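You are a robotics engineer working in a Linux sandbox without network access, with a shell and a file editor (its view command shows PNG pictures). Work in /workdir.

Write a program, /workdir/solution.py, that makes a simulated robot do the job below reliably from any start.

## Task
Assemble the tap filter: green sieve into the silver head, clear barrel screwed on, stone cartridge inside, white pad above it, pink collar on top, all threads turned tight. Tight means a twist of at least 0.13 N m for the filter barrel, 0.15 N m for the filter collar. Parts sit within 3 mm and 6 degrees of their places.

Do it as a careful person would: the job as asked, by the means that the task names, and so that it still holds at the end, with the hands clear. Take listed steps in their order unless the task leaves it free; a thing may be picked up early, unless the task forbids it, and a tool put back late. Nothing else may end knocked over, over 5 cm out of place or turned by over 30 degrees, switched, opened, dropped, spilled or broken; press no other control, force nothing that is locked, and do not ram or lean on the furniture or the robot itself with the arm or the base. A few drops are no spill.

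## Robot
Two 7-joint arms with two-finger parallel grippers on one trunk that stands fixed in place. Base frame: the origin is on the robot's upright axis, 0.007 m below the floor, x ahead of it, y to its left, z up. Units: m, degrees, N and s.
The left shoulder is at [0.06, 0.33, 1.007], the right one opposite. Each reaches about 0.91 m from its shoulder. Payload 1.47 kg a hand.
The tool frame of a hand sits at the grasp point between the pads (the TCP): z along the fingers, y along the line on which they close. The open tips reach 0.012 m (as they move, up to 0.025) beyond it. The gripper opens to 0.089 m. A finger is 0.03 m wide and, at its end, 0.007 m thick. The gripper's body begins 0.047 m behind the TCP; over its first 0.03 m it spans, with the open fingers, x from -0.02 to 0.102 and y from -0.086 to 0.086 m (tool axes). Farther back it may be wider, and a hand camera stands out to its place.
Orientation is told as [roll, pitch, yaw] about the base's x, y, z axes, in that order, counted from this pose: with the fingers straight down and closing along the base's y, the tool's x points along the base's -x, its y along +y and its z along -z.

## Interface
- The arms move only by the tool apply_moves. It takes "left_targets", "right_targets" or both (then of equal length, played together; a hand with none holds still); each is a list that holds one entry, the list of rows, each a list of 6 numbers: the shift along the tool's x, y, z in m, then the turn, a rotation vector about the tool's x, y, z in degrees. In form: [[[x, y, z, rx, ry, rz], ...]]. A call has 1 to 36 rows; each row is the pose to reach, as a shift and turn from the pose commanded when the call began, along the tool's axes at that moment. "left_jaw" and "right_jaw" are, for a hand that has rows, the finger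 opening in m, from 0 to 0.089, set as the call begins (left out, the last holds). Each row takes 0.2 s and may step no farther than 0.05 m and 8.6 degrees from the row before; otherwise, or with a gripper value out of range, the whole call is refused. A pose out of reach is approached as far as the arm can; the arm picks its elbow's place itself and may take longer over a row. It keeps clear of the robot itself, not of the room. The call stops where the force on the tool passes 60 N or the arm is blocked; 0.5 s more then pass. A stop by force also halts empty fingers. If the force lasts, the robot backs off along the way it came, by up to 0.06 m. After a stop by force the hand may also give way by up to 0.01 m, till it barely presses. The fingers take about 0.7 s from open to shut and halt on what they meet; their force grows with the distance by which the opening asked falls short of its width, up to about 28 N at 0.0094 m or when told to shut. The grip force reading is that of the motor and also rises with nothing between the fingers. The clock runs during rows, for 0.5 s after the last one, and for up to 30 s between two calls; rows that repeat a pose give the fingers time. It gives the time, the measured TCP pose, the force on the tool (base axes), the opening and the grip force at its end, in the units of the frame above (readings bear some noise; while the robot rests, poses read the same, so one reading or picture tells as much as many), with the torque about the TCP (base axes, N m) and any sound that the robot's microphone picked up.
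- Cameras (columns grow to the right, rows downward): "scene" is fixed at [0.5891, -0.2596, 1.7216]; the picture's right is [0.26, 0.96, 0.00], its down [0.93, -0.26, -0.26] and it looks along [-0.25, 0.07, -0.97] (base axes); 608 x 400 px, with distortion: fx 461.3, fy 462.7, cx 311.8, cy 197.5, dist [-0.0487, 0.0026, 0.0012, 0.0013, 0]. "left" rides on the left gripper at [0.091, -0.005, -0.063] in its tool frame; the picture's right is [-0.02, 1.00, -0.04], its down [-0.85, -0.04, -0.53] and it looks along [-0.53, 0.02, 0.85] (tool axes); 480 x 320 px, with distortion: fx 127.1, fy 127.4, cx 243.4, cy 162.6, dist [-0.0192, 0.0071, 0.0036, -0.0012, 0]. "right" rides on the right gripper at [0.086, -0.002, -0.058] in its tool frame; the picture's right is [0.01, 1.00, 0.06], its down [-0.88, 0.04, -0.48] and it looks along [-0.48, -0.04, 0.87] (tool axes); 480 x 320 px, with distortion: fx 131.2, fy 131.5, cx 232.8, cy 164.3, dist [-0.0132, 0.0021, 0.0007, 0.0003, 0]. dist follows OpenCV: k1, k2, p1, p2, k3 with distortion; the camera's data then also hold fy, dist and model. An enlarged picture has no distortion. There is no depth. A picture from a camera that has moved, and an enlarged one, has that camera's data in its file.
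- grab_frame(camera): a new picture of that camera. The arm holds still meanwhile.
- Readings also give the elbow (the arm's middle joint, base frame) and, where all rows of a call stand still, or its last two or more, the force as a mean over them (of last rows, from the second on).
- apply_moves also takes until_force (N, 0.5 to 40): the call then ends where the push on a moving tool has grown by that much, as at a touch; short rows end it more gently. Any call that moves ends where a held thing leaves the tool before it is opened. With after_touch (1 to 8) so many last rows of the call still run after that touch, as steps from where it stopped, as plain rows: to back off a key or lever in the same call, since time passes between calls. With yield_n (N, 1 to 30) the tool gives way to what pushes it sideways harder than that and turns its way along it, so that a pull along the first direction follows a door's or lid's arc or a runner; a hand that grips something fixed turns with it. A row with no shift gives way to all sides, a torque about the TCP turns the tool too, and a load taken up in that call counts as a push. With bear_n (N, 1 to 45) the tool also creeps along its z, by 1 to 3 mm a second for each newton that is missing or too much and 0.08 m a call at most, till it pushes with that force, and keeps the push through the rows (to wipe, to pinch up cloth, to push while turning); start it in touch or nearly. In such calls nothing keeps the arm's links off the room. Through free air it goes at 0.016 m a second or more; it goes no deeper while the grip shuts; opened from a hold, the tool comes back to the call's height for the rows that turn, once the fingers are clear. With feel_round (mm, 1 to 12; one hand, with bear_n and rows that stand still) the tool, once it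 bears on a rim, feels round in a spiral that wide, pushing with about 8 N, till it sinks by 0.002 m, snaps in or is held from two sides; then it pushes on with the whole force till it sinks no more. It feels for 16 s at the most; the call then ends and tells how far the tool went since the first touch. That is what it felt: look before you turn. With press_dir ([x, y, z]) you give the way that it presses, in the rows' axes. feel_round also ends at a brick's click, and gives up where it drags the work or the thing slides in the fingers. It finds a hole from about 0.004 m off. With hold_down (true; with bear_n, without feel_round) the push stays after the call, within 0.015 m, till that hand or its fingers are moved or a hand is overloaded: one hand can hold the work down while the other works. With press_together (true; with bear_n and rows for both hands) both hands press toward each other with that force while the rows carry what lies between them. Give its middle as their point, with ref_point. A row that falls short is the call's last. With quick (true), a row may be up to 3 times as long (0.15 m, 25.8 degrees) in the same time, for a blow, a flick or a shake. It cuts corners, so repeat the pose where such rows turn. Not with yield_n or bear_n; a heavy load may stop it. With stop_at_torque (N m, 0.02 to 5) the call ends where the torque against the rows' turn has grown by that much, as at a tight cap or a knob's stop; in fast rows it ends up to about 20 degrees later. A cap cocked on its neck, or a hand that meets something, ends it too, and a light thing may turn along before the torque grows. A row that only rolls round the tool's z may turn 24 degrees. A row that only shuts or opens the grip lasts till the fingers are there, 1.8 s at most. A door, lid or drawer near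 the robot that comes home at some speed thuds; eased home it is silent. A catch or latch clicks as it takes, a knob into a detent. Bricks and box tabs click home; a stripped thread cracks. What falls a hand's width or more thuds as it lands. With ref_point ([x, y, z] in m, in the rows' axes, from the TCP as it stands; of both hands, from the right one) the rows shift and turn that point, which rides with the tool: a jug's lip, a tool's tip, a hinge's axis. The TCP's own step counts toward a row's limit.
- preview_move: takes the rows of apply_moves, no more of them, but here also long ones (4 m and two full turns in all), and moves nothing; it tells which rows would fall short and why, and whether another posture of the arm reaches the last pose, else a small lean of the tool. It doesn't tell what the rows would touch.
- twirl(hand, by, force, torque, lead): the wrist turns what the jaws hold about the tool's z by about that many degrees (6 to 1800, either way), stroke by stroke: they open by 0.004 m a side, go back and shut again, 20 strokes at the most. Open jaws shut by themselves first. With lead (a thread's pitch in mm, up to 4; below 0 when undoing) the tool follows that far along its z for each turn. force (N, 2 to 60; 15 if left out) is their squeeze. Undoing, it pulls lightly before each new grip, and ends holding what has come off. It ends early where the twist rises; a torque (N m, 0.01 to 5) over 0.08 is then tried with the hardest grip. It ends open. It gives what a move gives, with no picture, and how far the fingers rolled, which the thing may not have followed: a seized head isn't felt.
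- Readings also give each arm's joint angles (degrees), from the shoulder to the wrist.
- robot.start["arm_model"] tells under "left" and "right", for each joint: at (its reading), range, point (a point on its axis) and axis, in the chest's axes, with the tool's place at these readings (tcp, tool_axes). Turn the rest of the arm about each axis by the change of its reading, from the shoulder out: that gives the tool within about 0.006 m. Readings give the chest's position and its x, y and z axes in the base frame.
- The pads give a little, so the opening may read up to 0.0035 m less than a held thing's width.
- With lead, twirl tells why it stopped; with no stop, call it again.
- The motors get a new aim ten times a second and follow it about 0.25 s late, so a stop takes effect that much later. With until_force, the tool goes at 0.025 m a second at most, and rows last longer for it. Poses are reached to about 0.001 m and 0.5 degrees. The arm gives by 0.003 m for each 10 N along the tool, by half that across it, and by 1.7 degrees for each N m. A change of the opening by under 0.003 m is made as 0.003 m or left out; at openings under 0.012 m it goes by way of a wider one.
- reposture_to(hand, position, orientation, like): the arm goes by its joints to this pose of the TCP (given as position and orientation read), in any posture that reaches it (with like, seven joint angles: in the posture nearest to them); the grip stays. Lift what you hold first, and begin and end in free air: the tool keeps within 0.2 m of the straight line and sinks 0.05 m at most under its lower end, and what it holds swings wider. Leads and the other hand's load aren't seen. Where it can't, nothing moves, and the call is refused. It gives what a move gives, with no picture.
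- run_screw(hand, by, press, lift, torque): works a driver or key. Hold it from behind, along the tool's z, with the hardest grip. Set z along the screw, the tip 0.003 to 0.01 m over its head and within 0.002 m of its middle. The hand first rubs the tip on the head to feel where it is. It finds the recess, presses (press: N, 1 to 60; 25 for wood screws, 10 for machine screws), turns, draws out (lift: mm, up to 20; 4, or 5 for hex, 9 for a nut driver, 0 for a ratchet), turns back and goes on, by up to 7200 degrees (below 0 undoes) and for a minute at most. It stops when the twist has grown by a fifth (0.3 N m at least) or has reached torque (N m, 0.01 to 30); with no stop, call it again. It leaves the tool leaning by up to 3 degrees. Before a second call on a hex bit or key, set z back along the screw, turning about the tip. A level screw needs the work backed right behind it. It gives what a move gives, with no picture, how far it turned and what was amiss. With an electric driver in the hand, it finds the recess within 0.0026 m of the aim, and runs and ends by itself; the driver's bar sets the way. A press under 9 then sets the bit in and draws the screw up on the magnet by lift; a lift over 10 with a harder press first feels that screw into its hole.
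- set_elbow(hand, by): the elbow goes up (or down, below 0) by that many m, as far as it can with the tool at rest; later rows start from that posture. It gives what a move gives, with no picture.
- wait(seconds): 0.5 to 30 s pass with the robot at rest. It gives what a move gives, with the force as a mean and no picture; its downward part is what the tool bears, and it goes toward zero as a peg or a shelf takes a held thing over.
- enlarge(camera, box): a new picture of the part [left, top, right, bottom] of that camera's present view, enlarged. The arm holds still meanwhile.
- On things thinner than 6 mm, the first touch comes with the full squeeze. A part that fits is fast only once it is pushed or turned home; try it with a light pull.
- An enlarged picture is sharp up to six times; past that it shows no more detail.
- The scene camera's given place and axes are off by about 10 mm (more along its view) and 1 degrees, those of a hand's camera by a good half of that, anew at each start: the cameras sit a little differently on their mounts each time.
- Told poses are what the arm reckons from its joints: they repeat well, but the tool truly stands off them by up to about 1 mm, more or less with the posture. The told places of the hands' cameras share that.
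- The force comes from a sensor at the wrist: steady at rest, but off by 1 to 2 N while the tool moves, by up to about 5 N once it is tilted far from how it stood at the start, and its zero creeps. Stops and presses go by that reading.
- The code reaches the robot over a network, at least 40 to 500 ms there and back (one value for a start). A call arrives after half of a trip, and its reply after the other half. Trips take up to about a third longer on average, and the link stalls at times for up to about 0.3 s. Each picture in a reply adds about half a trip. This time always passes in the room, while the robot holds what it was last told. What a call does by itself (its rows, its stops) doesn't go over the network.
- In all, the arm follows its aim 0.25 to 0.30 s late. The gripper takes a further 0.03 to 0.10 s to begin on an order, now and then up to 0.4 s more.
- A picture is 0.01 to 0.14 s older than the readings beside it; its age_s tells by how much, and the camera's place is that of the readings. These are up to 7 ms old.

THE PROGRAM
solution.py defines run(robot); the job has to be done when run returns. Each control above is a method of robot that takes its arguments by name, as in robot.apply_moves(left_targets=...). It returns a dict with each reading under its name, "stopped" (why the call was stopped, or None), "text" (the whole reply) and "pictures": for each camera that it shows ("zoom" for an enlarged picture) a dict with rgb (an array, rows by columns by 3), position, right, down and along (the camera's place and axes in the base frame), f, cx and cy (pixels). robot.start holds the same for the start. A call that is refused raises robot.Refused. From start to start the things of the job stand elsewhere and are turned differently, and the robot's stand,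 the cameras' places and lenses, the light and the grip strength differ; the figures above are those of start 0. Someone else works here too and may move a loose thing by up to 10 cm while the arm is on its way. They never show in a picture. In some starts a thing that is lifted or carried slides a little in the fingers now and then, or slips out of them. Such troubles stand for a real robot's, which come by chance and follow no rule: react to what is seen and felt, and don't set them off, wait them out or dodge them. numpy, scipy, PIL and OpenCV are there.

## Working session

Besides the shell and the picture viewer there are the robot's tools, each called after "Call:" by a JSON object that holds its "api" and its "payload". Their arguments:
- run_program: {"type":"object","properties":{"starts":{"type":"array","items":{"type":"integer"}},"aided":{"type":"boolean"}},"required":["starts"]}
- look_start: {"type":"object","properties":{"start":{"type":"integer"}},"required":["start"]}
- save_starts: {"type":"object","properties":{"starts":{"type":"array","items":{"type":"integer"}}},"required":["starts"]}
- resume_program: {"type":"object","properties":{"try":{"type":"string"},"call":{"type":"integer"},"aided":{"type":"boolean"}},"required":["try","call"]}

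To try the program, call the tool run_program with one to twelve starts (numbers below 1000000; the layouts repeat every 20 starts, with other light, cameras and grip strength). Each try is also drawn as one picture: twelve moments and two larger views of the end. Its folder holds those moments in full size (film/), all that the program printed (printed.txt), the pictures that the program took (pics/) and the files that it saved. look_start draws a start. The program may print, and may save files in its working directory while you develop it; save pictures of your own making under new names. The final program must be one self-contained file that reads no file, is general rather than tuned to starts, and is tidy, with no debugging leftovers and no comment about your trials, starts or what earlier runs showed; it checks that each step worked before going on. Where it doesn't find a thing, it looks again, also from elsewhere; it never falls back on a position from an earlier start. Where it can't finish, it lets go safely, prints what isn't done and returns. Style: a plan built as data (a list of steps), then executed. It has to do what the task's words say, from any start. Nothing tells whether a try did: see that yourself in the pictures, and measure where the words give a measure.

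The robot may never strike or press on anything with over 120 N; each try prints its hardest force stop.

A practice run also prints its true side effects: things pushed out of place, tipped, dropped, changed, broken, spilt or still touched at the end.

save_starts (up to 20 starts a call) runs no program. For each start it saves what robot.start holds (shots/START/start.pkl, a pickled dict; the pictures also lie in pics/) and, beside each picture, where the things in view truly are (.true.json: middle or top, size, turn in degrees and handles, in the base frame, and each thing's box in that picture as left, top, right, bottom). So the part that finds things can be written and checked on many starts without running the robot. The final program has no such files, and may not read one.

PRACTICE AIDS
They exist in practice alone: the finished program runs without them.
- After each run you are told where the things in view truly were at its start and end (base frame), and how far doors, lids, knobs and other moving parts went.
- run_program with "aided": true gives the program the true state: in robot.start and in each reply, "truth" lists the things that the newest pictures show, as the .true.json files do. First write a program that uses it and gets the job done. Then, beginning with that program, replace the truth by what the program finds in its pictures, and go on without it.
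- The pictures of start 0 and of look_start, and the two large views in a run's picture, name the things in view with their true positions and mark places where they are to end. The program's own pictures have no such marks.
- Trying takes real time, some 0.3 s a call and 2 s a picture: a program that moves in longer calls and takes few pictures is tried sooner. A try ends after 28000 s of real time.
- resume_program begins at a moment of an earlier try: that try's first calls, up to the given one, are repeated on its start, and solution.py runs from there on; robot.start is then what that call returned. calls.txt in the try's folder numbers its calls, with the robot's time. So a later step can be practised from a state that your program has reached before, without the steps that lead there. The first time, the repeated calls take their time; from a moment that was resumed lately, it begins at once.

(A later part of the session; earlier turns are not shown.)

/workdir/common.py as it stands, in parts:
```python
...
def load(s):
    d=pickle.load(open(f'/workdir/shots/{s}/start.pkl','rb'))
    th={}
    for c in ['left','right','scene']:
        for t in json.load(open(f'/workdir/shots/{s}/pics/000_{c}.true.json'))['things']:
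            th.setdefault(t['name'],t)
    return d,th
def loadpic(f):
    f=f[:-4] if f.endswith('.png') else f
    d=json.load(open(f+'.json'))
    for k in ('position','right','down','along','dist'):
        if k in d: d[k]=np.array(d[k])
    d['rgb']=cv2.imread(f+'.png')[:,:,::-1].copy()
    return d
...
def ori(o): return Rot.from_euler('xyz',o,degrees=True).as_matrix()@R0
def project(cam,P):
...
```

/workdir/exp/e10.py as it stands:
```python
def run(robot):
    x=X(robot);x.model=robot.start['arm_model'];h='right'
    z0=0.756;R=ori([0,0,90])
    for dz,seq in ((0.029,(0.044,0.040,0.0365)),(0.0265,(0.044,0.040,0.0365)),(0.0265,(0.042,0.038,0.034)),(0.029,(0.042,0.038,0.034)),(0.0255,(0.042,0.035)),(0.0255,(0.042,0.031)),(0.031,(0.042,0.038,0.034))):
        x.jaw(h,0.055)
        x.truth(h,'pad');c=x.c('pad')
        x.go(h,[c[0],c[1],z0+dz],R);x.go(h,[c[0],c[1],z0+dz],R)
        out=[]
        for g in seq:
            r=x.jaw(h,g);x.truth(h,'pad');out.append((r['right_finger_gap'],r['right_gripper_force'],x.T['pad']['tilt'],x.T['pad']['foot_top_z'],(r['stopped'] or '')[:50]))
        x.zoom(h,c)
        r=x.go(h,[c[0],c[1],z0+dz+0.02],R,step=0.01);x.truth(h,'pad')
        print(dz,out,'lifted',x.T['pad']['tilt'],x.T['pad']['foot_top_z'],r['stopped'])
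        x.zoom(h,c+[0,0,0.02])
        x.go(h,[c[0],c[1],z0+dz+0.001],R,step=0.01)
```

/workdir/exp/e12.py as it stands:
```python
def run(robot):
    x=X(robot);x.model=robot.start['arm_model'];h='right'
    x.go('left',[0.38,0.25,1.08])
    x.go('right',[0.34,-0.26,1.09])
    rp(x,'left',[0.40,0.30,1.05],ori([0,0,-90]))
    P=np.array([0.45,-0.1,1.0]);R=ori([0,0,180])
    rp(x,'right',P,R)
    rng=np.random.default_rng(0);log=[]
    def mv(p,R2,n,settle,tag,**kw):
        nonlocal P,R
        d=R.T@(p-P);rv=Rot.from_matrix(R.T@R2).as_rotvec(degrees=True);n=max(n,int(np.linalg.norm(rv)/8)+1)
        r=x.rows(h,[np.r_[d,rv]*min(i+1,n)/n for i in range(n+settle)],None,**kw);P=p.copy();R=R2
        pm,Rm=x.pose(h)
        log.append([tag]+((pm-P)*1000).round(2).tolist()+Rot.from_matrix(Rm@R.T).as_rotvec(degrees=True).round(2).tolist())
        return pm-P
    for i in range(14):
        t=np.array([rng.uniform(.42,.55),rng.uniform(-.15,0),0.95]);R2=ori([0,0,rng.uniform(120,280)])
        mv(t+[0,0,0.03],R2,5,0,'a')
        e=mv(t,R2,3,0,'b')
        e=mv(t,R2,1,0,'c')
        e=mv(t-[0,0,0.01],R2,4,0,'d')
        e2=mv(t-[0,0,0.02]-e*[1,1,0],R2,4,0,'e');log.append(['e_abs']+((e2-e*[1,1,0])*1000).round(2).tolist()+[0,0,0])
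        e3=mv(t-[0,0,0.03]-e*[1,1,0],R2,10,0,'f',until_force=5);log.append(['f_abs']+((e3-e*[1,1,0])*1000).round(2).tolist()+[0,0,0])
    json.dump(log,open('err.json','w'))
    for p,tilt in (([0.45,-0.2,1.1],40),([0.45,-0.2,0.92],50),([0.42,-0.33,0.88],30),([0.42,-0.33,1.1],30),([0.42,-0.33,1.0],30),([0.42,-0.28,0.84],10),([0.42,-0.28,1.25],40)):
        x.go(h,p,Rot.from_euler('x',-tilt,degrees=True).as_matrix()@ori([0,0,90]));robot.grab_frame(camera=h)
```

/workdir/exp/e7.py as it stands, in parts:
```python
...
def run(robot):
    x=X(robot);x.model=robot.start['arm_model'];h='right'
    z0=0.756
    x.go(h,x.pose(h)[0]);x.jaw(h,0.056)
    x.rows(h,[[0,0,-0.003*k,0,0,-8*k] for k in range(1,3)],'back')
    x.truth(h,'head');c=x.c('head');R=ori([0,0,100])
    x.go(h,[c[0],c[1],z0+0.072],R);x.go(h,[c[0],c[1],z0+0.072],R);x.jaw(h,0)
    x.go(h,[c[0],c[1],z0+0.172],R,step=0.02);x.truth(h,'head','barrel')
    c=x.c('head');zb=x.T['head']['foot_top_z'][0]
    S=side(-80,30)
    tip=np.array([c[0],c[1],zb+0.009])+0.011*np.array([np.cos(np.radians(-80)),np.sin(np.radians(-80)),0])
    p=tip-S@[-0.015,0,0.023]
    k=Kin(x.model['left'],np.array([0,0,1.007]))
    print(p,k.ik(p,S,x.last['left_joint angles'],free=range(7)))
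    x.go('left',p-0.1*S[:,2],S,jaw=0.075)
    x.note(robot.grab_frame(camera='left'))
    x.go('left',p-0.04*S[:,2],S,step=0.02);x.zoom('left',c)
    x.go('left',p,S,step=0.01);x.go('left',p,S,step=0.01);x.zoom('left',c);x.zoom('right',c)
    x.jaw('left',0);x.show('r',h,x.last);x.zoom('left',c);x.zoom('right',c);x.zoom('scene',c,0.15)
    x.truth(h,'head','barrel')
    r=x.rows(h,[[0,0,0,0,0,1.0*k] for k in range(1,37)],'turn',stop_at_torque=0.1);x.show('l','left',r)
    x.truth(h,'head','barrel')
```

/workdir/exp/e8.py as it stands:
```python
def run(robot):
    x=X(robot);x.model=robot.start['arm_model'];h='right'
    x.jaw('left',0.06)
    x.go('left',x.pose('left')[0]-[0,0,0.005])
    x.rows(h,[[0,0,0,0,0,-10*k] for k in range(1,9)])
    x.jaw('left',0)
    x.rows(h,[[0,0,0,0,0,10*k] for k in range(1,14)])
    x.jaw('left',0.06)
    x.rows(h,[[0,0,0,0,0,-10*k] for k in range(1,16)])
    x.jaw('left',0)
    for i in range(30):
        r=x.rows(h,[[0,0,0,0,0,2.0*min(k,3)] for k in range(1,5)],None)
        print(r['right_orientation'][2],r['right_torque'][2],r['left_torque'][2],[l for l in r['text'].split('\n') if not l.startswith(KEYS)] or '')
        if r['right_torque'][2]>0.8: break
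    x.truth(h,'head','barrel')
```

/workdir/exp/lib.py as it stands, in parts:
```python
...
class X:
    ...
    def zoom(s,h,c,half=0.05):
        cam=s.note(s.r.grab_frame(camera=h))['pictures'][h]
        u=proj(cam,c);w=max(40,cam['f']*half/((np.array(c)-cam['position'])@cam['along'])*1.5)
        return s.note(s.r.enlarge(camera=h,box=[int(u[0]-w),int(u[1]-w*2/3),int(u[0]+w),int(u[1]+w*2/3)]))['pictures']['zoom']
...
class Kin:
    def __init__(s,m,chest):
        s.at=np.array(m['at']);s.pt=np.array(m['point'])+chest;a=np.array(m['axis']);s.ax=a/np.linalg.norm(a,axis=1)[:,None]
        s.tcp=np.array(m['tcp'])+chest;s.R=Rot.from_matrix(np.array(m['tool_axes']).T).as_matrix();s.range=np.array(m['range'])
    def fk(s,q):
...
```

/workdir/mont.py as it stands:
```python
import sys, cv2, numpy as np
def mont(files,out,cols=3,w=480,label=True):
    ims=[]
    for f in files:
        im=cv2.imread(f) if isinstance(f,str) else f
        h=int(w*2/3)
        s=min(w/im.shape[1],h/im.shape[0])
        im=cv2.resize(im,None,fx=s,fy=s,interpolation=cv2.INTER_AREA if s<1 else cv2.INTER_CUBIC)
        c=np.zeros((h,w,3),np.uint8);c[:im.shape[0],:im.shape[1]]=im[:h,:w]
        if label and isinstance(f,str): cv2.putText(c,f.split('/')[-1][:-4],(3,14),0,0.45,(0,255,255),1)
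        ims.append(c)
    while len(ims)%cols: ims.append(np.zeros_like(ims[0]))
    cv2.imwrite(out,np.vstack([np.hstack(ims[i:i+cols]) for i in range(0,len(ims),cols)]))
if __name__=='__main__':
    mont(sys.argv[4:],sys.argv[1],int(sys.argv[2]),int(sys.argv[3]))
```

Call:
{"api": "run_program", "payload": {"starts": [10], "aided": true}}

```text
start 10: the program ran to its end; ended at 186 s after 102 calls; force stops 0; side effects: none; picture: runs/020_start10/film.png
truly, at the start (base frame, m): filter head middle [0.503, -0.077, 0.768], turned 68.0 degrees; filter sieve middle [0.475, -0.338, 0.766], turned -8.0 degrees; stone cartridge middle [0.472, -0.216, 0.772], turned -42.0 degrees; filter pad middle [0.335, -0.409, 0.761], turned 69.0 degrees; filter barrel middle [0.427, -0.037, 0.782], turned -16.0 degrees; filter collar middle [0.543, -0.258, 0.768], turned -50.0 degrees; measuring jug middle [0.662, -0.283, 0.828], turned -145.0 degrees; kitchen scale tare button middle [0.594, 0.066, 0.775], slid to -0.0 (shut 0.0, open 0.002); dial middle [0.704, -0.122, 0.803], turned to 0.0 degrees (shut 0.0, open 355.0); kitchen timer middle [0.704, -0.122, 0.773], turned -122.0 degrees; kitchen scale middle [0.66, 0.144, 0.765], turned -73.0 degrees; rice cooker heat dial middle [0.764, -0.392, 0.807], turned to 210.0 degrees (shut 210.0, open 0.0)
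truly, at the end (base frame, m): filter head middle [0.503, -0.077, 0.768], turned 68.0 degrees; filter sieve middle [0.475, -0.338, 0.766], turned -8.0 degrees; stone cartridge middle [0.472, -0.216, 0.772], turned -42.0 degrees; filter pad middle [0.335, -0.409, 0.761], turned 69.0 degrees; filter barrel middle [0.427, -0.037, 0.782], turned -16.0 degrees; filter collar middle [0.543, -0.258, 0.768], turned -50.0 degrees; kitchen scale tare button middle [0.594, 0.066, 0.775], slid to -0.0 (shut 0.0, open 0.002); kitchen scale middle [0.66, 0.144, 0.765], turned -73.0 degrees
truly, parts that move: kitchen scale tare button slides from 0 (shut) to 2 (open) mm: -0 at the start, -0 to -0 on the way, -0 at the end; dial turns from 0 (shut) to 355 (open) degrees: 0 at the start, 0 to 0 on the way, 0 at the end; rice cooker heat dial turns from 210 (shut) to 0 (open) degrees: 210 at the start, 210 to 210 on the way, 210 at the end; top drawer slides from 0 (shut) to 380 (open) mm: 0 at the start, 0 to 0 on the way, 0 at the end; food cupboard door turns from 0 (shut) to 88 (open) degrees: 0 at the start, 0 to 0 on the way, 0 at the end
```

```bash
cd /workdir && d=$(ls -d runs/* | tail -1); python3 -c "
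import json,numpy as np
L=json.load(open('$d/err.json'))
for l in L[:24]: print(l)
for t in ['a','b','c','d','e','f','e_abs','f_abs']:
    A=np.array([l[1:] for l in L if l[0]==t]);print(t,A.mean(0).round(2),A.std(0).round(2))
"; python3 mont.py tmp/a.png 4 480 $(ls $d/pics/*right.png | tail -7)
```

```text
['a', 0.49, -0.27, 0.0, -0.06, 0.08, -0.06]
['b', -0.21, 0.03, 0.1, -0.06, 0.08, -0.06]
['c', -0.31, -0.07, 0.0, -0.06, 0.08, -0.06]
['d', -0.11, 0.23, 0.4, -0.06, 0.08, -0.06]
['e', -0.21, 0.46, 0.0, -0.06, 0.08, -0.06]
['e_abs', -0.11, 0.23, 0.0, 0, 0, 0]
['f', -0.11, -0.04, -0.3, -0.06, 0.08, -0.06]
['f_abs', -0.01, -0.27, -0.3, 0, 0, 0]
['a', -0.25, 0.31, 0.3, 0.18, -0.31, 0.06]
['b', -0.25, 0.21, -0.5, 0.0, 0.0, -0.04]
['c', -0.25, 0.21, 0.0, -0.01, -0.1, -0.04]
['d', -0.25, 0.31, -0.5, 0.0, 0.0, -0.04]
['e', -0.5, -0.08, -0.2, -0.01, -0.1, -0.04]
['e_abs', -0.25, -0.39, -0.2, 0, 0, 0]
['f', -0.5, 0.12, 0.2, -0.01, -0.1, -0.04]
['f_abs', -0.25, -0.19, 0.2, 0, 0, 0]
['a', -0.16, 0.28, 0.3, 0.0, 0.0, 0.02]
['b', 0.14, 0.48, 0.7, 0.0, 0.0, 0.12]
['c', 0.14, 0.48, 0.9, 0.0, 0.0, 0.12]
['d', 0.04, 0.38, -0.7, 0.0, 0.0, 0.12]
['e', -0.13, -0.05, 0.2, 0.0, 0.0, 0.12]
['e_abs', -0.16, -0.42, 0.2, 0, 0, 0]
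['f', -0.03, 0.35, -0.1, 0.0, 0.0, 0.12]
['f_abs', -0.06, -0.02, -0.1, 0, 0, 0]
a [-0.24  0.01  0.11  0.03 -0.07 -0.05] [0.35 0.28 0.26 0.13 0.14 0.11]
b [-0.29  0.05 -0.07  0.01 -0.02  0.04] [0.25 0.32 0.32 0.13 0.12 0.13]
c [-0.3  -0.01  0.07  0.01 -0.03  0.03] [0.23 0.3  0.27 0.13 0.13 0.14]
d [-0.2   0.08 -0.2   0.01 -0.02  0.04] [0.16 0.24 0.31 0.13 0.13 0.15]
e [-0.25  0.04 -0.11  0.01 -0.04  0.03] [0.29 0.25 0.29 0.13 0.12 0.14]
f [-0.19  0.02 -0.04  0.01 -0.03  0.03] [0.23 0.23 0.24 0.13 0.13 0.14]
e_abs [-0.06 -0.04 -0.11  0.    0.    0.  ] [0.19 0.23 0.29 0.   0.   0.  ]
f_abs [ 0.01 -0.06 -0.04  0.    0.    0.  ] [0.18 0.17 0.24 0.   0.   0.  ]
```

View /workdir/tmp/a.png

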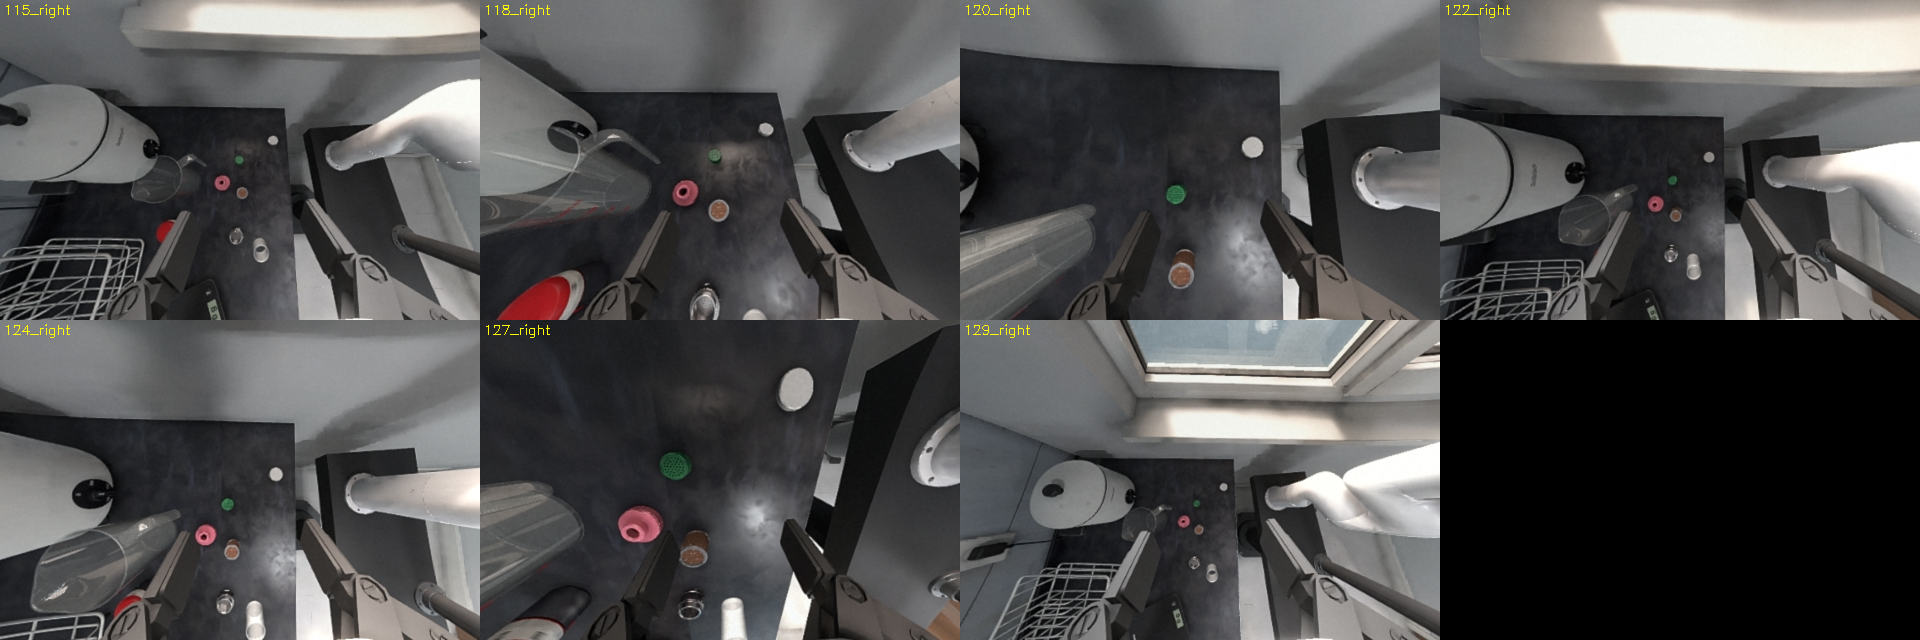

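```bash
cd /workdir && python3 -c "
from common import *
import glob
th=-0.0873;u=np.array([np.cos(th),np.sin(th),0]);v=np.array([-u[1],u[0],0])
V,Z=np.meshgrid(np.arange(-0.8,-0.35,0.001),np.arange(1.35,0.7,-0.001))
acc=[]
for f in sorted(glob.glob('runs/020_start10/pics/1*right.png')):
    c=loadpic(f);L=np.log(c['rgb'].mean(2).astype(np.float32)+10);g=np.abs(cv2.Sobel(L,-1,0,1))
    a=0
    for uu in np.arange(0.42,0.5,0.01):
        uv=project(c,uu*u+V[...,None]*v+Z[...,None]*[0,0,1]).astype(np.float32)
        a=a+np.minimum(cv2.remap(g,uv[...,0],uv[...,1],1),0.8)
    acc.append(a)
im=np.sum(acc,0);im=cv2.cvtColor((255*im/im.max()).astype(np.uint8),cv2.COLOR_GRAY2BGR)
for vv in np.arange(-0.8,-0.35,0.05): cv2.putText(im,'%.2f'%vv,(int((vv+0.8)*1000),640),0,0.35,(0,255,255));cv2.line(im,(int((vv+0.8)*1000),620),(int((vv+0.8)*1000),650),(0,255,255))
for zz in np.arange(0.75,1.35,0.05): cv2.putText(im,'_%.2f'%zz,(0,int((1.35-zz)*1000)),0,0.35,(0,255,255))
cv2.imwrite('tmp/a.png',cv2.resize(im,None,fx=1.5,fy=1.5))
"
```

```text
(no output)
```

View /workdir/tmp/a.png

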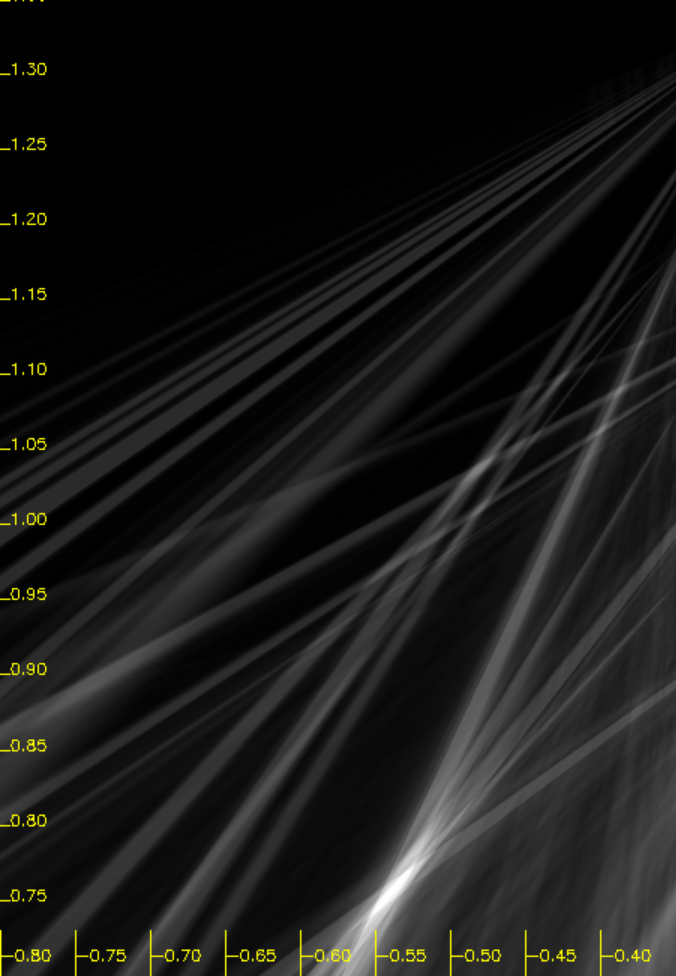

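```bash
cd /workdir && python3 mont.py tmp/a.png 4 480 runs/010_start*/pics/018_right.png; python3 -c "
from common import *
N=['filter head','filter sieve','filter barrel','stone cartridge','filter pad','filter collar','measuring jug','kitchen timer']
A=[]
for s in range(20):
    th={**load(s)[1],**load(s+20)[1]}
    A.append([[th[n]['size'][1],th[n]['size'][2]] for n in N])
A=np.array(A)*1000
sc=A[:,:6].sum((1,2));sc/=sc[0];print(sc.round(3))
for i,n in enumerate(N): print(n,(A[:,i]/sc[:,None]).mean(0).round(2),(A[:,i]/sc[:,None]).std(0).round(2),A[:,i].min(0),A[:,i].max(0))
"
```

```text
Traceback (most recent call last):
  File "<string>", line 7, in <module>
    A.append([[th[n]['size'][1],th[n]['size'][2]] for n in N])
               ~~^^^
KeyError: 'measuring jug'
```

View /workdir/tmp/a.png

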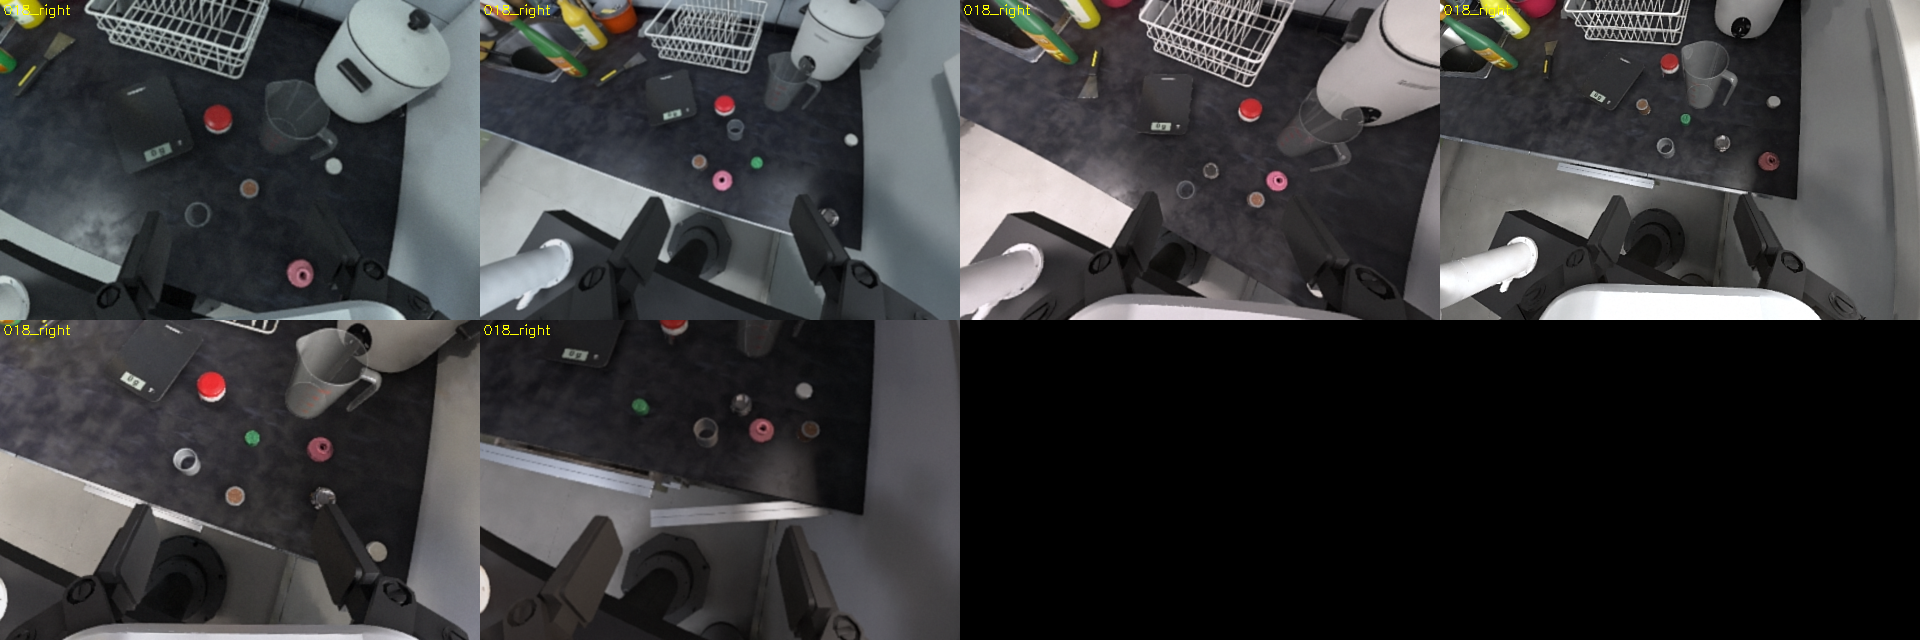

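```bash
cd /workdir && python3 -c "
from common import *
N=['filter head','filter sieve','filter barrel','stone cartridge','filter pad','filter collar']
A=[]
for s in range(20):
    th={**load(s)[1],**load(s+20)[1]}
    A.append([[th[n]['size'][1],th[n]['size'][2]] for n in N])
    print(th.get('measuring jug',{}).get('size'),end='')
A=np.array(A)*1000
sc=A[:,:6].sum((1,2));sc/=sc[0];print(sc.round(3))
for i,n in enumerate(N): print(n,(A[:,i]/sc[:,None]).mean(0).round(2),(A[:,i]/sc[:,None]).std(0).round(2),A[:,i].min(0),A[:,i].max(0))
ims=[]
for f,(x,y,w) in (('005_start10/pics/035',(243,152,95)),('005_start10/pics/052',(243,157,95)),('005_start10/pics/060',(249,170,120)),('005_start10/pics/025',(245,163,70)),('003_start0/pics/018',(243,152,100)),('003_start0/pics/031',(237,136,105)),('019_start10/pics/225',(243,150,100)),('013_start10/pics/088',(243,170,90))):
    im=cv2.imread('runs/'+f+'_zoom.png');k=im.shape[1]/480
    ims.append(cv2.resize(im[int((y-w)*k):int((y+w)*k),int((x-w)*k):int((x+w)*k)],(480,480),interpolation=cv2.INTER_CUBIC))
print(im.shape)
cv2.imwrite('tmp/a.png',np.vstack([np.hstack(ims[:4]),np.hstack(ims[4:])]))
"
```

```text
[0.173, 0.12, 0.145][0.173, 0.12, 0.145]None[0.173, 0.12, 0.145][0.173, 0.12, 0.145]None[0.173, 0.12, 0.145][0.173, 0.12, 0.145][0.173, 0.12, 0.145]None[0.173, 0.12, 0.145][0.173, 0.12, 0.145][0.173, 0.12, 0.145][0.173, 0.12, 0.145][0.173, 0.12, 0.145][0.173, 0.12, 0.145]None[0.173, 0.12, 0.145]NoneNone[1.    1.002 0.918 0.986 0.953 0.991 0.979 0.892 1.04  1.014 0.96  1.04
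 0.958 1.035 1.    0.93  1.033 1.014 0.986 0.984]
filter head [47.73 24.95] [0.31 0.26] [43. 22.] [50. 26.]
filter sieve [31.65 20.29] [0.27 0.27] [28. 18.] [33. 21.]
filter barrel [46.01 53.92] [0.26 0.26] [41. 48.] [48. 56.]
stone cartridge [39.72 33.28] [0.27 0.32] [36. 30.] [41. 35.]
filter pad [39.51 10.86] [0.26 0.27] [35. 10.] [41. 11.]
filter collar [53.06 26.02] [0.25 0.24] [47. 23.] [55. 27.]
(320, 480, 3)
```

View /workdir/tmp/a.png

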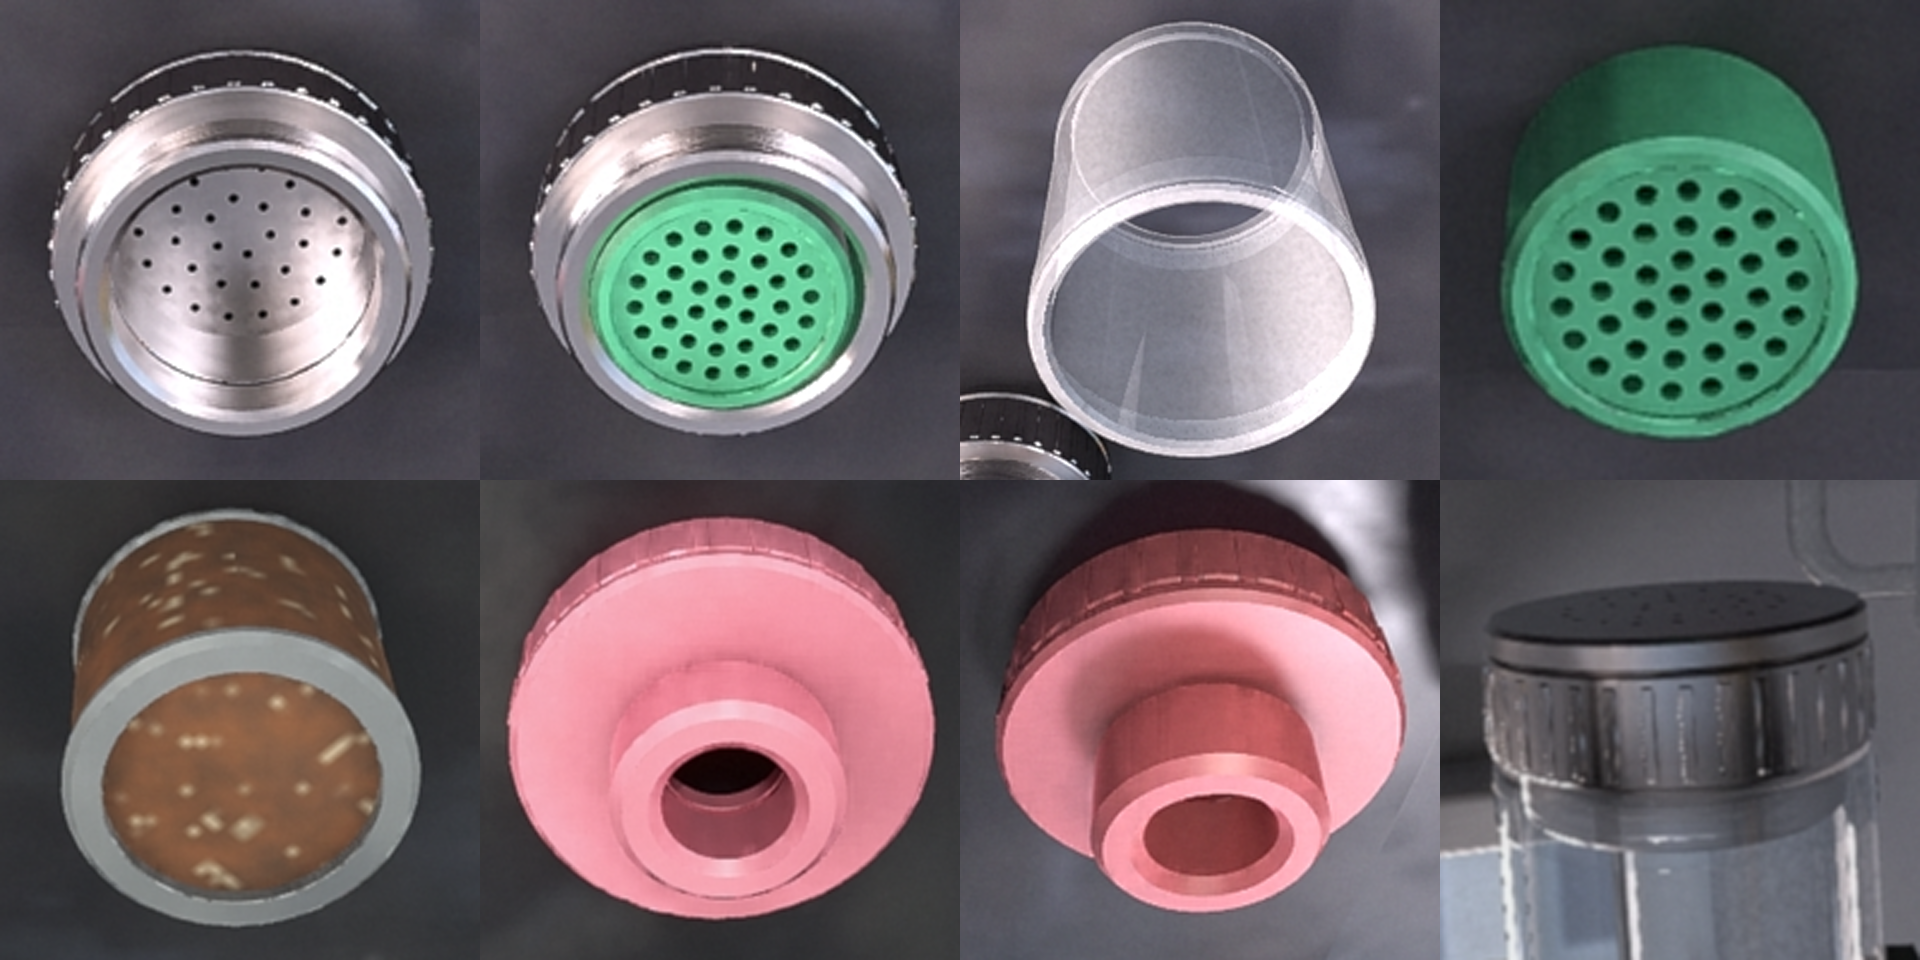

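```bash
mkdir -p /workdir/src && cd /workdir && cat > src/10_base.py <<'EOF'
"""Assembles the tap filter with two arms.

The right hand finds the parts with its camera, stands the head on a free spot and
stacks the rest on it. The left hand holds the head while a thread is turned tight,
and fetches what the right one cannot reach. The job itself is the list PLAN at the
end of this file.

Lengths are in m and angles in degrees. A pose is [x, y, z, lean x, lean y, yaw]:
the hand points down, is turned by yaw, and then leans by that rotation vector.
"""
import itertools
from dataclasses import dataclass

import cv2
import numpy as np
from scipy.optimize import least_squares
from scipy.spatial.transform import Rotation


class Setback(Exception):
    """Something did not go as meant; the step may be tried again."""


# ---------------------------------------------------------------- geometry

MM = 0.001
UP = np.array([0.0, 0.0, 1.0])
FINGERS_DOWN = np.diag([-1.0, 1.0, -1.0])


def length(vector):
    return np.linalg.norm(vector, axis=-1)


def level(angle):
    """The level unit vector that points at this angle from the base's x."""
    angle = np.radians(angle)
    return np.stack([np.cos(angle), np.sin(angle), np.zeros_like(angle)], axis=-1)


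def bearing(vector):
    return np.degrees(np.arctan2(vector[1], vector[0]))


def turn(rotation_vector):
    return Rotation.from_rotvec(rotation_vector, degrees=True).as_matrix()


def turn_vector(matrix):
    return Rotation.from_matrix(matrix).as_rotvec(degrees=True)


def make_pose(position, yaw, tilt=0.0):
    """A pose whose fingers close along a level line; tilt raises the camera's side."""
    return np.r_[position, tilt * level(yaw + 90)[:2], yaw]


def axes_of(pose):
    """The tool's axes, as columns, for one pose or many."""
    pose = np.asarray(pose)
    return turn(pose[..., 3:] * [1, 1, 0]) @ turn(pose[..., 3:] * UP) @ FINGERS_DOWN


def lean_of(direction):
    """The level rotation vector that takes straight up to this direction."""
    axis = np.cross(UP, direction)
    return axis / max(length(axis), 1e-9) * np.degrees(np.arctan2(length(axis), direction[2]))


def pose_of(position, axes, near_yaw):
    lean = lean_of(-axes[:, 2])
    yaw = bearing(-(turn(-lean) @ axes)[:, 0])
    return np.r_[position, lean[:2], near_yaw + (yaw - near_yaw + 180) % 360 - 180]


def shifted(pose, shift=(0, 0, 0), yaw=0.0):
    return pose + np.r_[shift, 0, 0, yaw]


def backed(pose, distance):
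    """The pose drawn back along the fingers."""
    return shifted(pose, -distance * axes_of(pose)[:, 2])


def between(start, goal, step, turn_step=8.0):
    """Evenly spaced poses after start, up to goal."""
    change = goal - start
    angle = np.hypot(length(change[3:5]), change[5]) + 0.3 * min(length(change[3:5]), abs(change[5]))
    count = int(max(1, np.ceil(length(change[:3]) / step), np.ceil(angle / turn_step)))
    return start + np.outer(np.arange(1, count + 1) / count, change)


def along(corners, step):
    return np.vstack([between(a, b, step) for a, b in zip(corners, corners[1:])])


EOF
cat > src/30_arm.py <<'EOF'
# ---------------------------------------------------------------- the arms

OPEN = 0.089
ROWS_PER_CALL = 36
JOINT_LOW = np.array([-80, -60, -75, 32, -160, -85, -158])
JOINT_HIGH = np.array([85, 110, 75, 172, 160, 165, 158])


def finger_reach(gap):
    """How far the fingertips, which swing on links, stand beyond the TCP."""
    return np.sqrt(0.055 ** 2 - (gap / 2 - 0.0095) ** 2) - 0.030


class Kinematics:
    """Foresees the joint angles and the room that an arm takes along a path."""

    def __init__(self, model, chest):
        self.rest = np.array(model["at"])
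        self.points = np.array(model["point"]) + chest
        self.axes = np.array(model["axis"]) / length(model["axis"])[:, None]
        self.tcp = np.array(model["tcp"]) + chest
        self.tool = Rotation.from_matrix(np.array(model["tool_axes"]).T).as_matrix()
        self.shoulder = self.points[1]

    def forward(self, joints):
        """The TCP, the tool's axes, and a point and the axis of each joint."""
        turns = turn(self.axes * (joints - self.rest)[:, None])
        rotation, shift = np.eye(3), np.zeros(3)
        points, axes = np.empty((7, 3)), np.empty((7, 3))
        for i in range(7):
            points[i], axes[i] = rotation @ self.points[i] + shift, rotation @ self.axes[i]
            rotation = rotation @ turns[i]
            shift = points[i] - rotation @ self.points[i]
        return rotation @ self.tcp + shift, rotation @ self.tool, points, axes

    def solve(self, joints, pose, rounds=10, free=np.ones(7)):
        """The nearest joint angles that reach the pose, or None."""
        goal_axes = axes_of(pose)
        for _ in range(rounds):
            tcp, tool, points, axes = self.forward(joints)
            miss = np.r_[pose[:3] - tcp, 0.3 * np.radians(turn_vector(goal_axes @ tool.T))]
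            if length(miss) < 0.5 * MM:
                return joints
            jacobian = np.vstack([np.cross(axes, tcp - points).T, 0.3 * axes.T]) * free
            change = jacobian.T @ np.linalg.solve(jacobian @ jacobian.T + 1e-5 * np.eye(6), miss)
            joints = joints + np.degrees(change * min(1, 0.3 / np.abs(change).max()))
        return None

    def upright_posture(self, pose):
        """Joint angles for the pose with the elbow straight above the arm's line."""
        swing = bearing(pose[:3] - self.shoulder) * self.axes[0, 2]
        joints = self.solve(np.array([swing, 0, 0, 110, 0, 70, 0.0]), pose, 100, np.arange(7) != 2)
        return None if joints is None else (joints + 180) % 360 - 180

    def follow(self, joints, poses):
        """The joint angles at each pose of a path, or None if the arm cannot follow it."""
        track = []
        for pose in poses:
            ahead = self.solve(joints, pose)
            if ahead is None or np.abs(ahead - joints).max() > 35:
                return None
            if np.any(ahead < np.minimum(JOINT_LOW, joints - 1)) or np.any(ahead > np.maximum(JOINT_HIGH, joints + 1)):
                return None
            joints = ahead
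            track.append(joints)
        return track

    def balls(self, joints):
        """Balls (x, y, z, radius) that cover the elbow, the forearm and the wrist."""
        tcp, tool, points, axes = self.forward(joints)
        elbow, wrist = points[3], points[5]
        forearm = axes[4] * np.sign(axes[4] @ (elbow - wrist))
        upper_arm = axes[2] * np.sign(axes[2] @ (elbow - self.shoulder))
        centres = [self.shoulder + 0.22 * upper_arm, elbow + 0.04 * axes[3], elbow - 0.04 * axes[3],
                   wrist + 0.27 * forearm, wrist + 0.18 * forearm, wrist + 0.09 * forearm,
                   wrist + 0.04 * axes[5], wrist - 0.04 * axes[5],
                   tcp - 0.27 * tool[:, 2], tcp - 0.21 * tool[:, 2]]
        return np.c_[centres, [0.06, 0.06, 0.06, 0.06, 0.055, 0.07, 0.055, 0.055, 0.05, 0.045]]


class Arm:
    """One arm with its gripper and its camera."""

    def __init__(self, robot, side, readings):
        self.robot, self.side, self.readings = robot, side, readings
        self.model = Kinematics(robot.start["arm_model"][side], np.array(readings["chest position"]))
        self.lens = robot.start["pictures"][side]
        self.mount = self.axes.T @ (np.array(self.lens["position"]) - self.position)
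        self.mount_axes = self.axes.T @ np.column_stack([self.lens[k] for k in ("right", "down", "along")])
        self.calibrated = False
        self.load = None
        self.aim = pose_of(self.position, self.axes, self.easy_yaw(self.position))

    def reading(self, name):
        return np.array(self.readings[f"{self.side}_{name}"], float)

    @property
    def position(self):
        return self.reading("position")

    @property
    def axes(self):
        return Rotation.from_euler("xyz", self.reading("orientation"), degrees=True).as_matrix() @ FINGERS_DOWN

    @property
    def joints(self):
        return self.reading("joint angles")

    @property
    def gap(self):
        return float(self.reading("finger_gap"))

    def easy_yaw(self, position):
        """The yaw at which the wrist is in the middle of its travel."""
        return bearing(position[:2] - self.model.shoulder[:2]) + 180

    def hand_balls(self, gap):
        """Balls (x, y, z, radius) in the tool's frame that cover the gripper and its camera."""
        tip, half = finger_reach(gap), gap / 2
        balls = [(x, side * (half + 0.004), z, 0.006) for side in (-1, 1)
                 for x in (-0.01, 0, 0.01) for z in (tip - 0.005, tip - 0.018)]
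        for side in (-1, 1):
            balls += [(0, side * (half + 0.004), -0.008, 0.014), (0, side * (half + 0.008), -0.027, 0.014),
                      (0, side * (0.028 + 0.4 * gap), -0.043, 0.013), (0, side * (0.046 + 0.3 * gap), -0.06, 0.014),
                      (0, side * 0.028, -0.072, 0.03), (0, side * 0.025, -0.1, 0.032)]
        camera = self.mount + [0.008, 0, -0.012]
        balls += [(0, 0, -0.072, 0.03), (0, 0, -0.135, 0.045), (0, 0, -0.165, 0.045), (0, 0.045, -0.16, 0.015),
                  (-0.04, 0, -0.092, 0.021), (-0.04, 0, -0.11, 0.021), (*camera, 0.023),
                  (0.072, 0, -0.1, 0.014), (0.05, 0, -0.125, 0.014)]
        return np.array(balls)

    def take_aim_from_readings(self):
        self.aim = pose_of(self.position, self.axes, self.aim[5])

    def play(self, poses, jaw=None, **options):
        """Runs through the poses. Returns why the robot stopped early, or None."""
        if jaw is not None:
            options[f"{self.side}_jaw"] = float(np.clip(jaw, 0, OPEN))
        for first in range(0, len(poses), ROWS_PER_CALL):
            batch, axes = np.array(poses[first:first + ROWS_PER_CALL]), axes_of(self.aim)
            rows = np.c_[(batch[:, :3] - self.aim[:3]) @ axes, turn_vector(axes.T @ axes_of(batch))]
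            reply = self.robot.apply_moves(**{f"{self.side}_targets": [rows.round(6).tolist()]}, **options)
            self.readings.update(reply)
            self.aim = batch[-1]
            if reply["stopped"]:
                self.take_aim_from_readings()
                return reply["stopped"]
        return None

    def move(self, *corners, step=0.03, jaw=None):
        """Goes through free air by way of these poses."""
        stopped = self.play(along([self.aim, *corners], step), jaw)
        if stopped or length(self.position - self.aim[:3]) > 4 * MM:
            self.take_aim_from_readings()
            raise Setback(stopped or f"the {self.side} hand fell short of its pose")

    def feel(self, goal, step=2 * MM, force=3.0):
        """Creeps toward the pose. Returns whether it touched something on the way."""
        stopped = self.play(between(self.aim, goal, step), until_force=force)
        if stopped and "left the tool" in stopped:
            raise Setback(stopped)
        return bool(stopped)

    def set_jaw(self, opening):
        self.play([self.aim] * 3, jaw=opening)

    def reposture(self, pose):
        """Goes to the pose by the joints, ending with the elbow upright."""
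        joints = self.model.upright_posture(pose)
        if joints is None:
            raise Setback(f"the {self.side} arm has no posture for its resting pose")
        orientation = Rotation.from_matrix(axes_of(pose) @ FINGERS_DOWN).as_euler("xyz", degrees=True)
        self.readings.update(self.robot.reposture_to(hand=self.side, position=pose[:3].tolist(),
                                                     orientation=orientation.tolist(), like=joints.tolist()))
        self.aim = pose
        if self.readings["stopped"]:
            self.take_aim_from_readings()
            raise Setback(self.readings["stopped"])

    def picture(self):
        return Picture(self, self.robot.grab_frame(camera=self.side)["pictures"][self.side])

    def close_up(self, points):
        """An enlarged picture that frames these points, or None if they are out of view."""
        frame = Picture(self, self.lens)
        size = np.array(frame.rgb.shape[1::-1])
        pixels = np.clip(frame.project(points), 0, size)
        span = pixels.max(axis=0) - pixels.min(axis=0)
        if span.min() < 8:
            return None
        span = size * np.clip((span / size).max(), 1 / 6, 1)
        corner = np.clip((pixels.max(axis=0) + pixels.min(axis=0) - span) / 2, 0, size - span)
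        box = np.r_[corner, corner + span].round().astype(int).tolist()
        return Picture(self, self.robot.enlarge(camera=self.side, box=box)["pictures"]["zoom"])


EOF
python3 - <<'EOF'
import sys; sys.path.insert(0,'/workdir')
from common import *
import glob,re
for s in range(0,40,4):
    d,_=load(s)
    for h in ('left','right'):
        c=d['pictures'][h];R=ori(d[h+'_orientation'])
        print(s,h,(R.T@(np.array(c['position'])-d[h+'_position'])).round(3),(R.T@c['along']).round(2),round(c['f']),c['rgb'].shape,np.round(c['dist'],3),end=' | ')
    print()
print({k:v for k,v in c.items() if k!='rgb'})
print(d['arm_model']['right'])
print(open('/workdir/runs/019_start10/pics/225_zoom.json').read())
EOF
```

```text
0 left [ 0.091 -0.005 -0.062] [-0.53  0.02  0.85] 127 (320, 480, 3) [-0.019  0.007  0.004 -0.001  0.   ] | 0 right [ 0.085 -0.002 -0.059] [-0.48 -0.04  0.87] 131 (320, 480, 3) [-0.013  0.002  0.001  0.     0.   ] | 
4 left [ 0.084 -0.003 -0.059] [-0.57 -0.06  0.82] 152 (320, 480, 3) [-0.084  0.029  0.     0.     0.   ] | 4 right [ 0.085  0.002 -0.063] [-0.45  0.05  0.89] 148 (320, 480, 3) [-0.069  0.004 -0.001 -0.     0.   ] | 
8 left [ 0.091 -0.    -0.06 ] [-0.54  0.03  0.84] 144 (320, 480, 3) [-0.046  0.018  0.003 -0.001  0.   ] | 8 right [ 0.092  0.    -0.058] [-0.49 -0.06  0.87] 138 (320, 480, 3) [-0.051  0.018 -0.002  0.     0.   ] | 
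12 left [ 0.092 -0.006 -0.06 ] [-0.49 -0.03  0.87] 145 (320, 480, 3) [-0.032  0.017 -0.    -0.     0.   ] | 12 right [ 0.087 -0.001 -0.061] [-0.52  0.02  0.86] 126 (320, 480, 3) [-0.044  0.013 -0.001 -0.002  0.   ] | 
16 left [ 0.087  0.003 -0.06 ] [-0.49  0.02  0.87] 150 (320, 480, 3) [-0.056  0.023 -0.     0.     0.   ] | 16 right [ 0.087 -0.005 -0.062] [-0.48  0.01  0.88] 160 (320, 480, 3) [-0.072  0.03  -0.     0.002  0.   ] | 
20 left [ 0.091 -0.    -0.061] [-0.59 -0.02  0.81] 145 (320, 480, 3) [-0.086  0.022 -0.    -0.001  0.   ] | 20 right [ 0.092 -0.006 -0.064] [-0.54  0.06  0.84] 191 (320, 480, 3) [-0.072  0.002  0.001 -0.001  0.   ] | 
24 left [ 0.086  0.001 -0.056] [-0.57  0.02  0.82] 145 (320, 480, 3) [-0.079  0.023  0.003 -0.002  0.   ] | 24 right [ 0.092 -0.002 -0.06 ] [-0.52 -0.04  0.86] 138 (320, 480, 3) [-0.041  0.016  0.     0.     0.   ] | 
28 left [ 0.091 -0.004 -0.056] [-0.46 -0.03  0.89] 167 (320, 480, 3) [-0.074  0.035  0.002  0.     0.   ] | 28 right [ 0.082  0.005 -0.057] [-0.56 -0.02  0.83] 147 (320, 480, 3) [-0.078  0.023  0.002 -0.002  0.   ] | 
32 left [ 0.093  0.001 -0.057] [-0.52 -0.06  0.85] 154 (320, 480, 3) [-0.061  0.025  0.001  0.     0.   ] | 32 right [ 0.093 -0.    -0.063] [-0.48 -0.07  0.88] 152 (320, 480, 3) [-0.082  0.028  0.001  0.001  0.   ] | 
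36 left [ 0.091 -0.002 -0.061] [-0.55  0.    0.84] 115 (320, 480, 3) [-0.051  0.009 -0.    -0.     0.   ] | 36 right [ 0.085 -0.006 -0.057] [-0.54 -0.06  0.84] 145 (320, 480, 3) [-0.053  0.019 -0.    -0.     0.   ] | 
{'position': array([ 0.3472, -0.2422,  1.1339]), 'right': array([ 0.0738,  0.9968, -0.0305]), 'down': array([ 0.8355, -0.0451,  0.5476]), 'along': array([ 0.5445, -0.0659, -0.8362]), 'f': 144.6, 'cx': 251.9, 'cy': 162.5, 'fy': 144.1, 'dist': array([-0.0528,  0.0193, -0.0005, -0.0003,  0.    ]), 'model': 'radial', 'age_s': 0.116}
{'at': [87.93, -38.38, -52.78, 115.68, -29.65, 89.9, -137.88], 'range': [[-175.0, 175.0], [-116.0, 118.0], [-175.0, 175.0], [-3.0, 181.0], [-175.0, 175.0], [-95.0, 178.0], [-175.0, 175.0]], 'point': [[0.06, -0.33, 0.0], [0.06, -0.33, 0.0], [0.0534, -0.5118, 0.2297], [0.0961, -0.4884, 0.2494], [0.3761, -0.2873, 0.3164], [0.3761, -0.2873, 0.3164], [0.4326, -0.2364, 0.2194]], 'axis': [[0.0, 0.0, 1.0], [-0.9993, 0.0361, 0.0], [-0.0224, -0.6204, 0.7839], [-0.5819, 0.6457, 0.4944], [0.7424, 0.67, -0.0012], [-0.67, 0.7424, -0.0003], [0.0006, 0.0001, -1.0]], 'slides': [False, False, False, False, False, False, False], 'tcp': [0.4327, -0.2364, 0.0696], 'tool_axes': [[-1.0, 0.0009, -0.0006], [0.001, 1.0, 0.0001], [0.0006, 0.0001, -1.0]]}
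{"position": [0.5551, -0.3442, 0.8387], "right": [-0.9916, -0.1081, 0.0713], "down": [-0.0633, 0.8849, 0.4614], "along": [-0.113, 0.4529, -0.8843], "f": 321.9, "cx": 247.3, "cy": 19.9, "age_s": 0.029}
```

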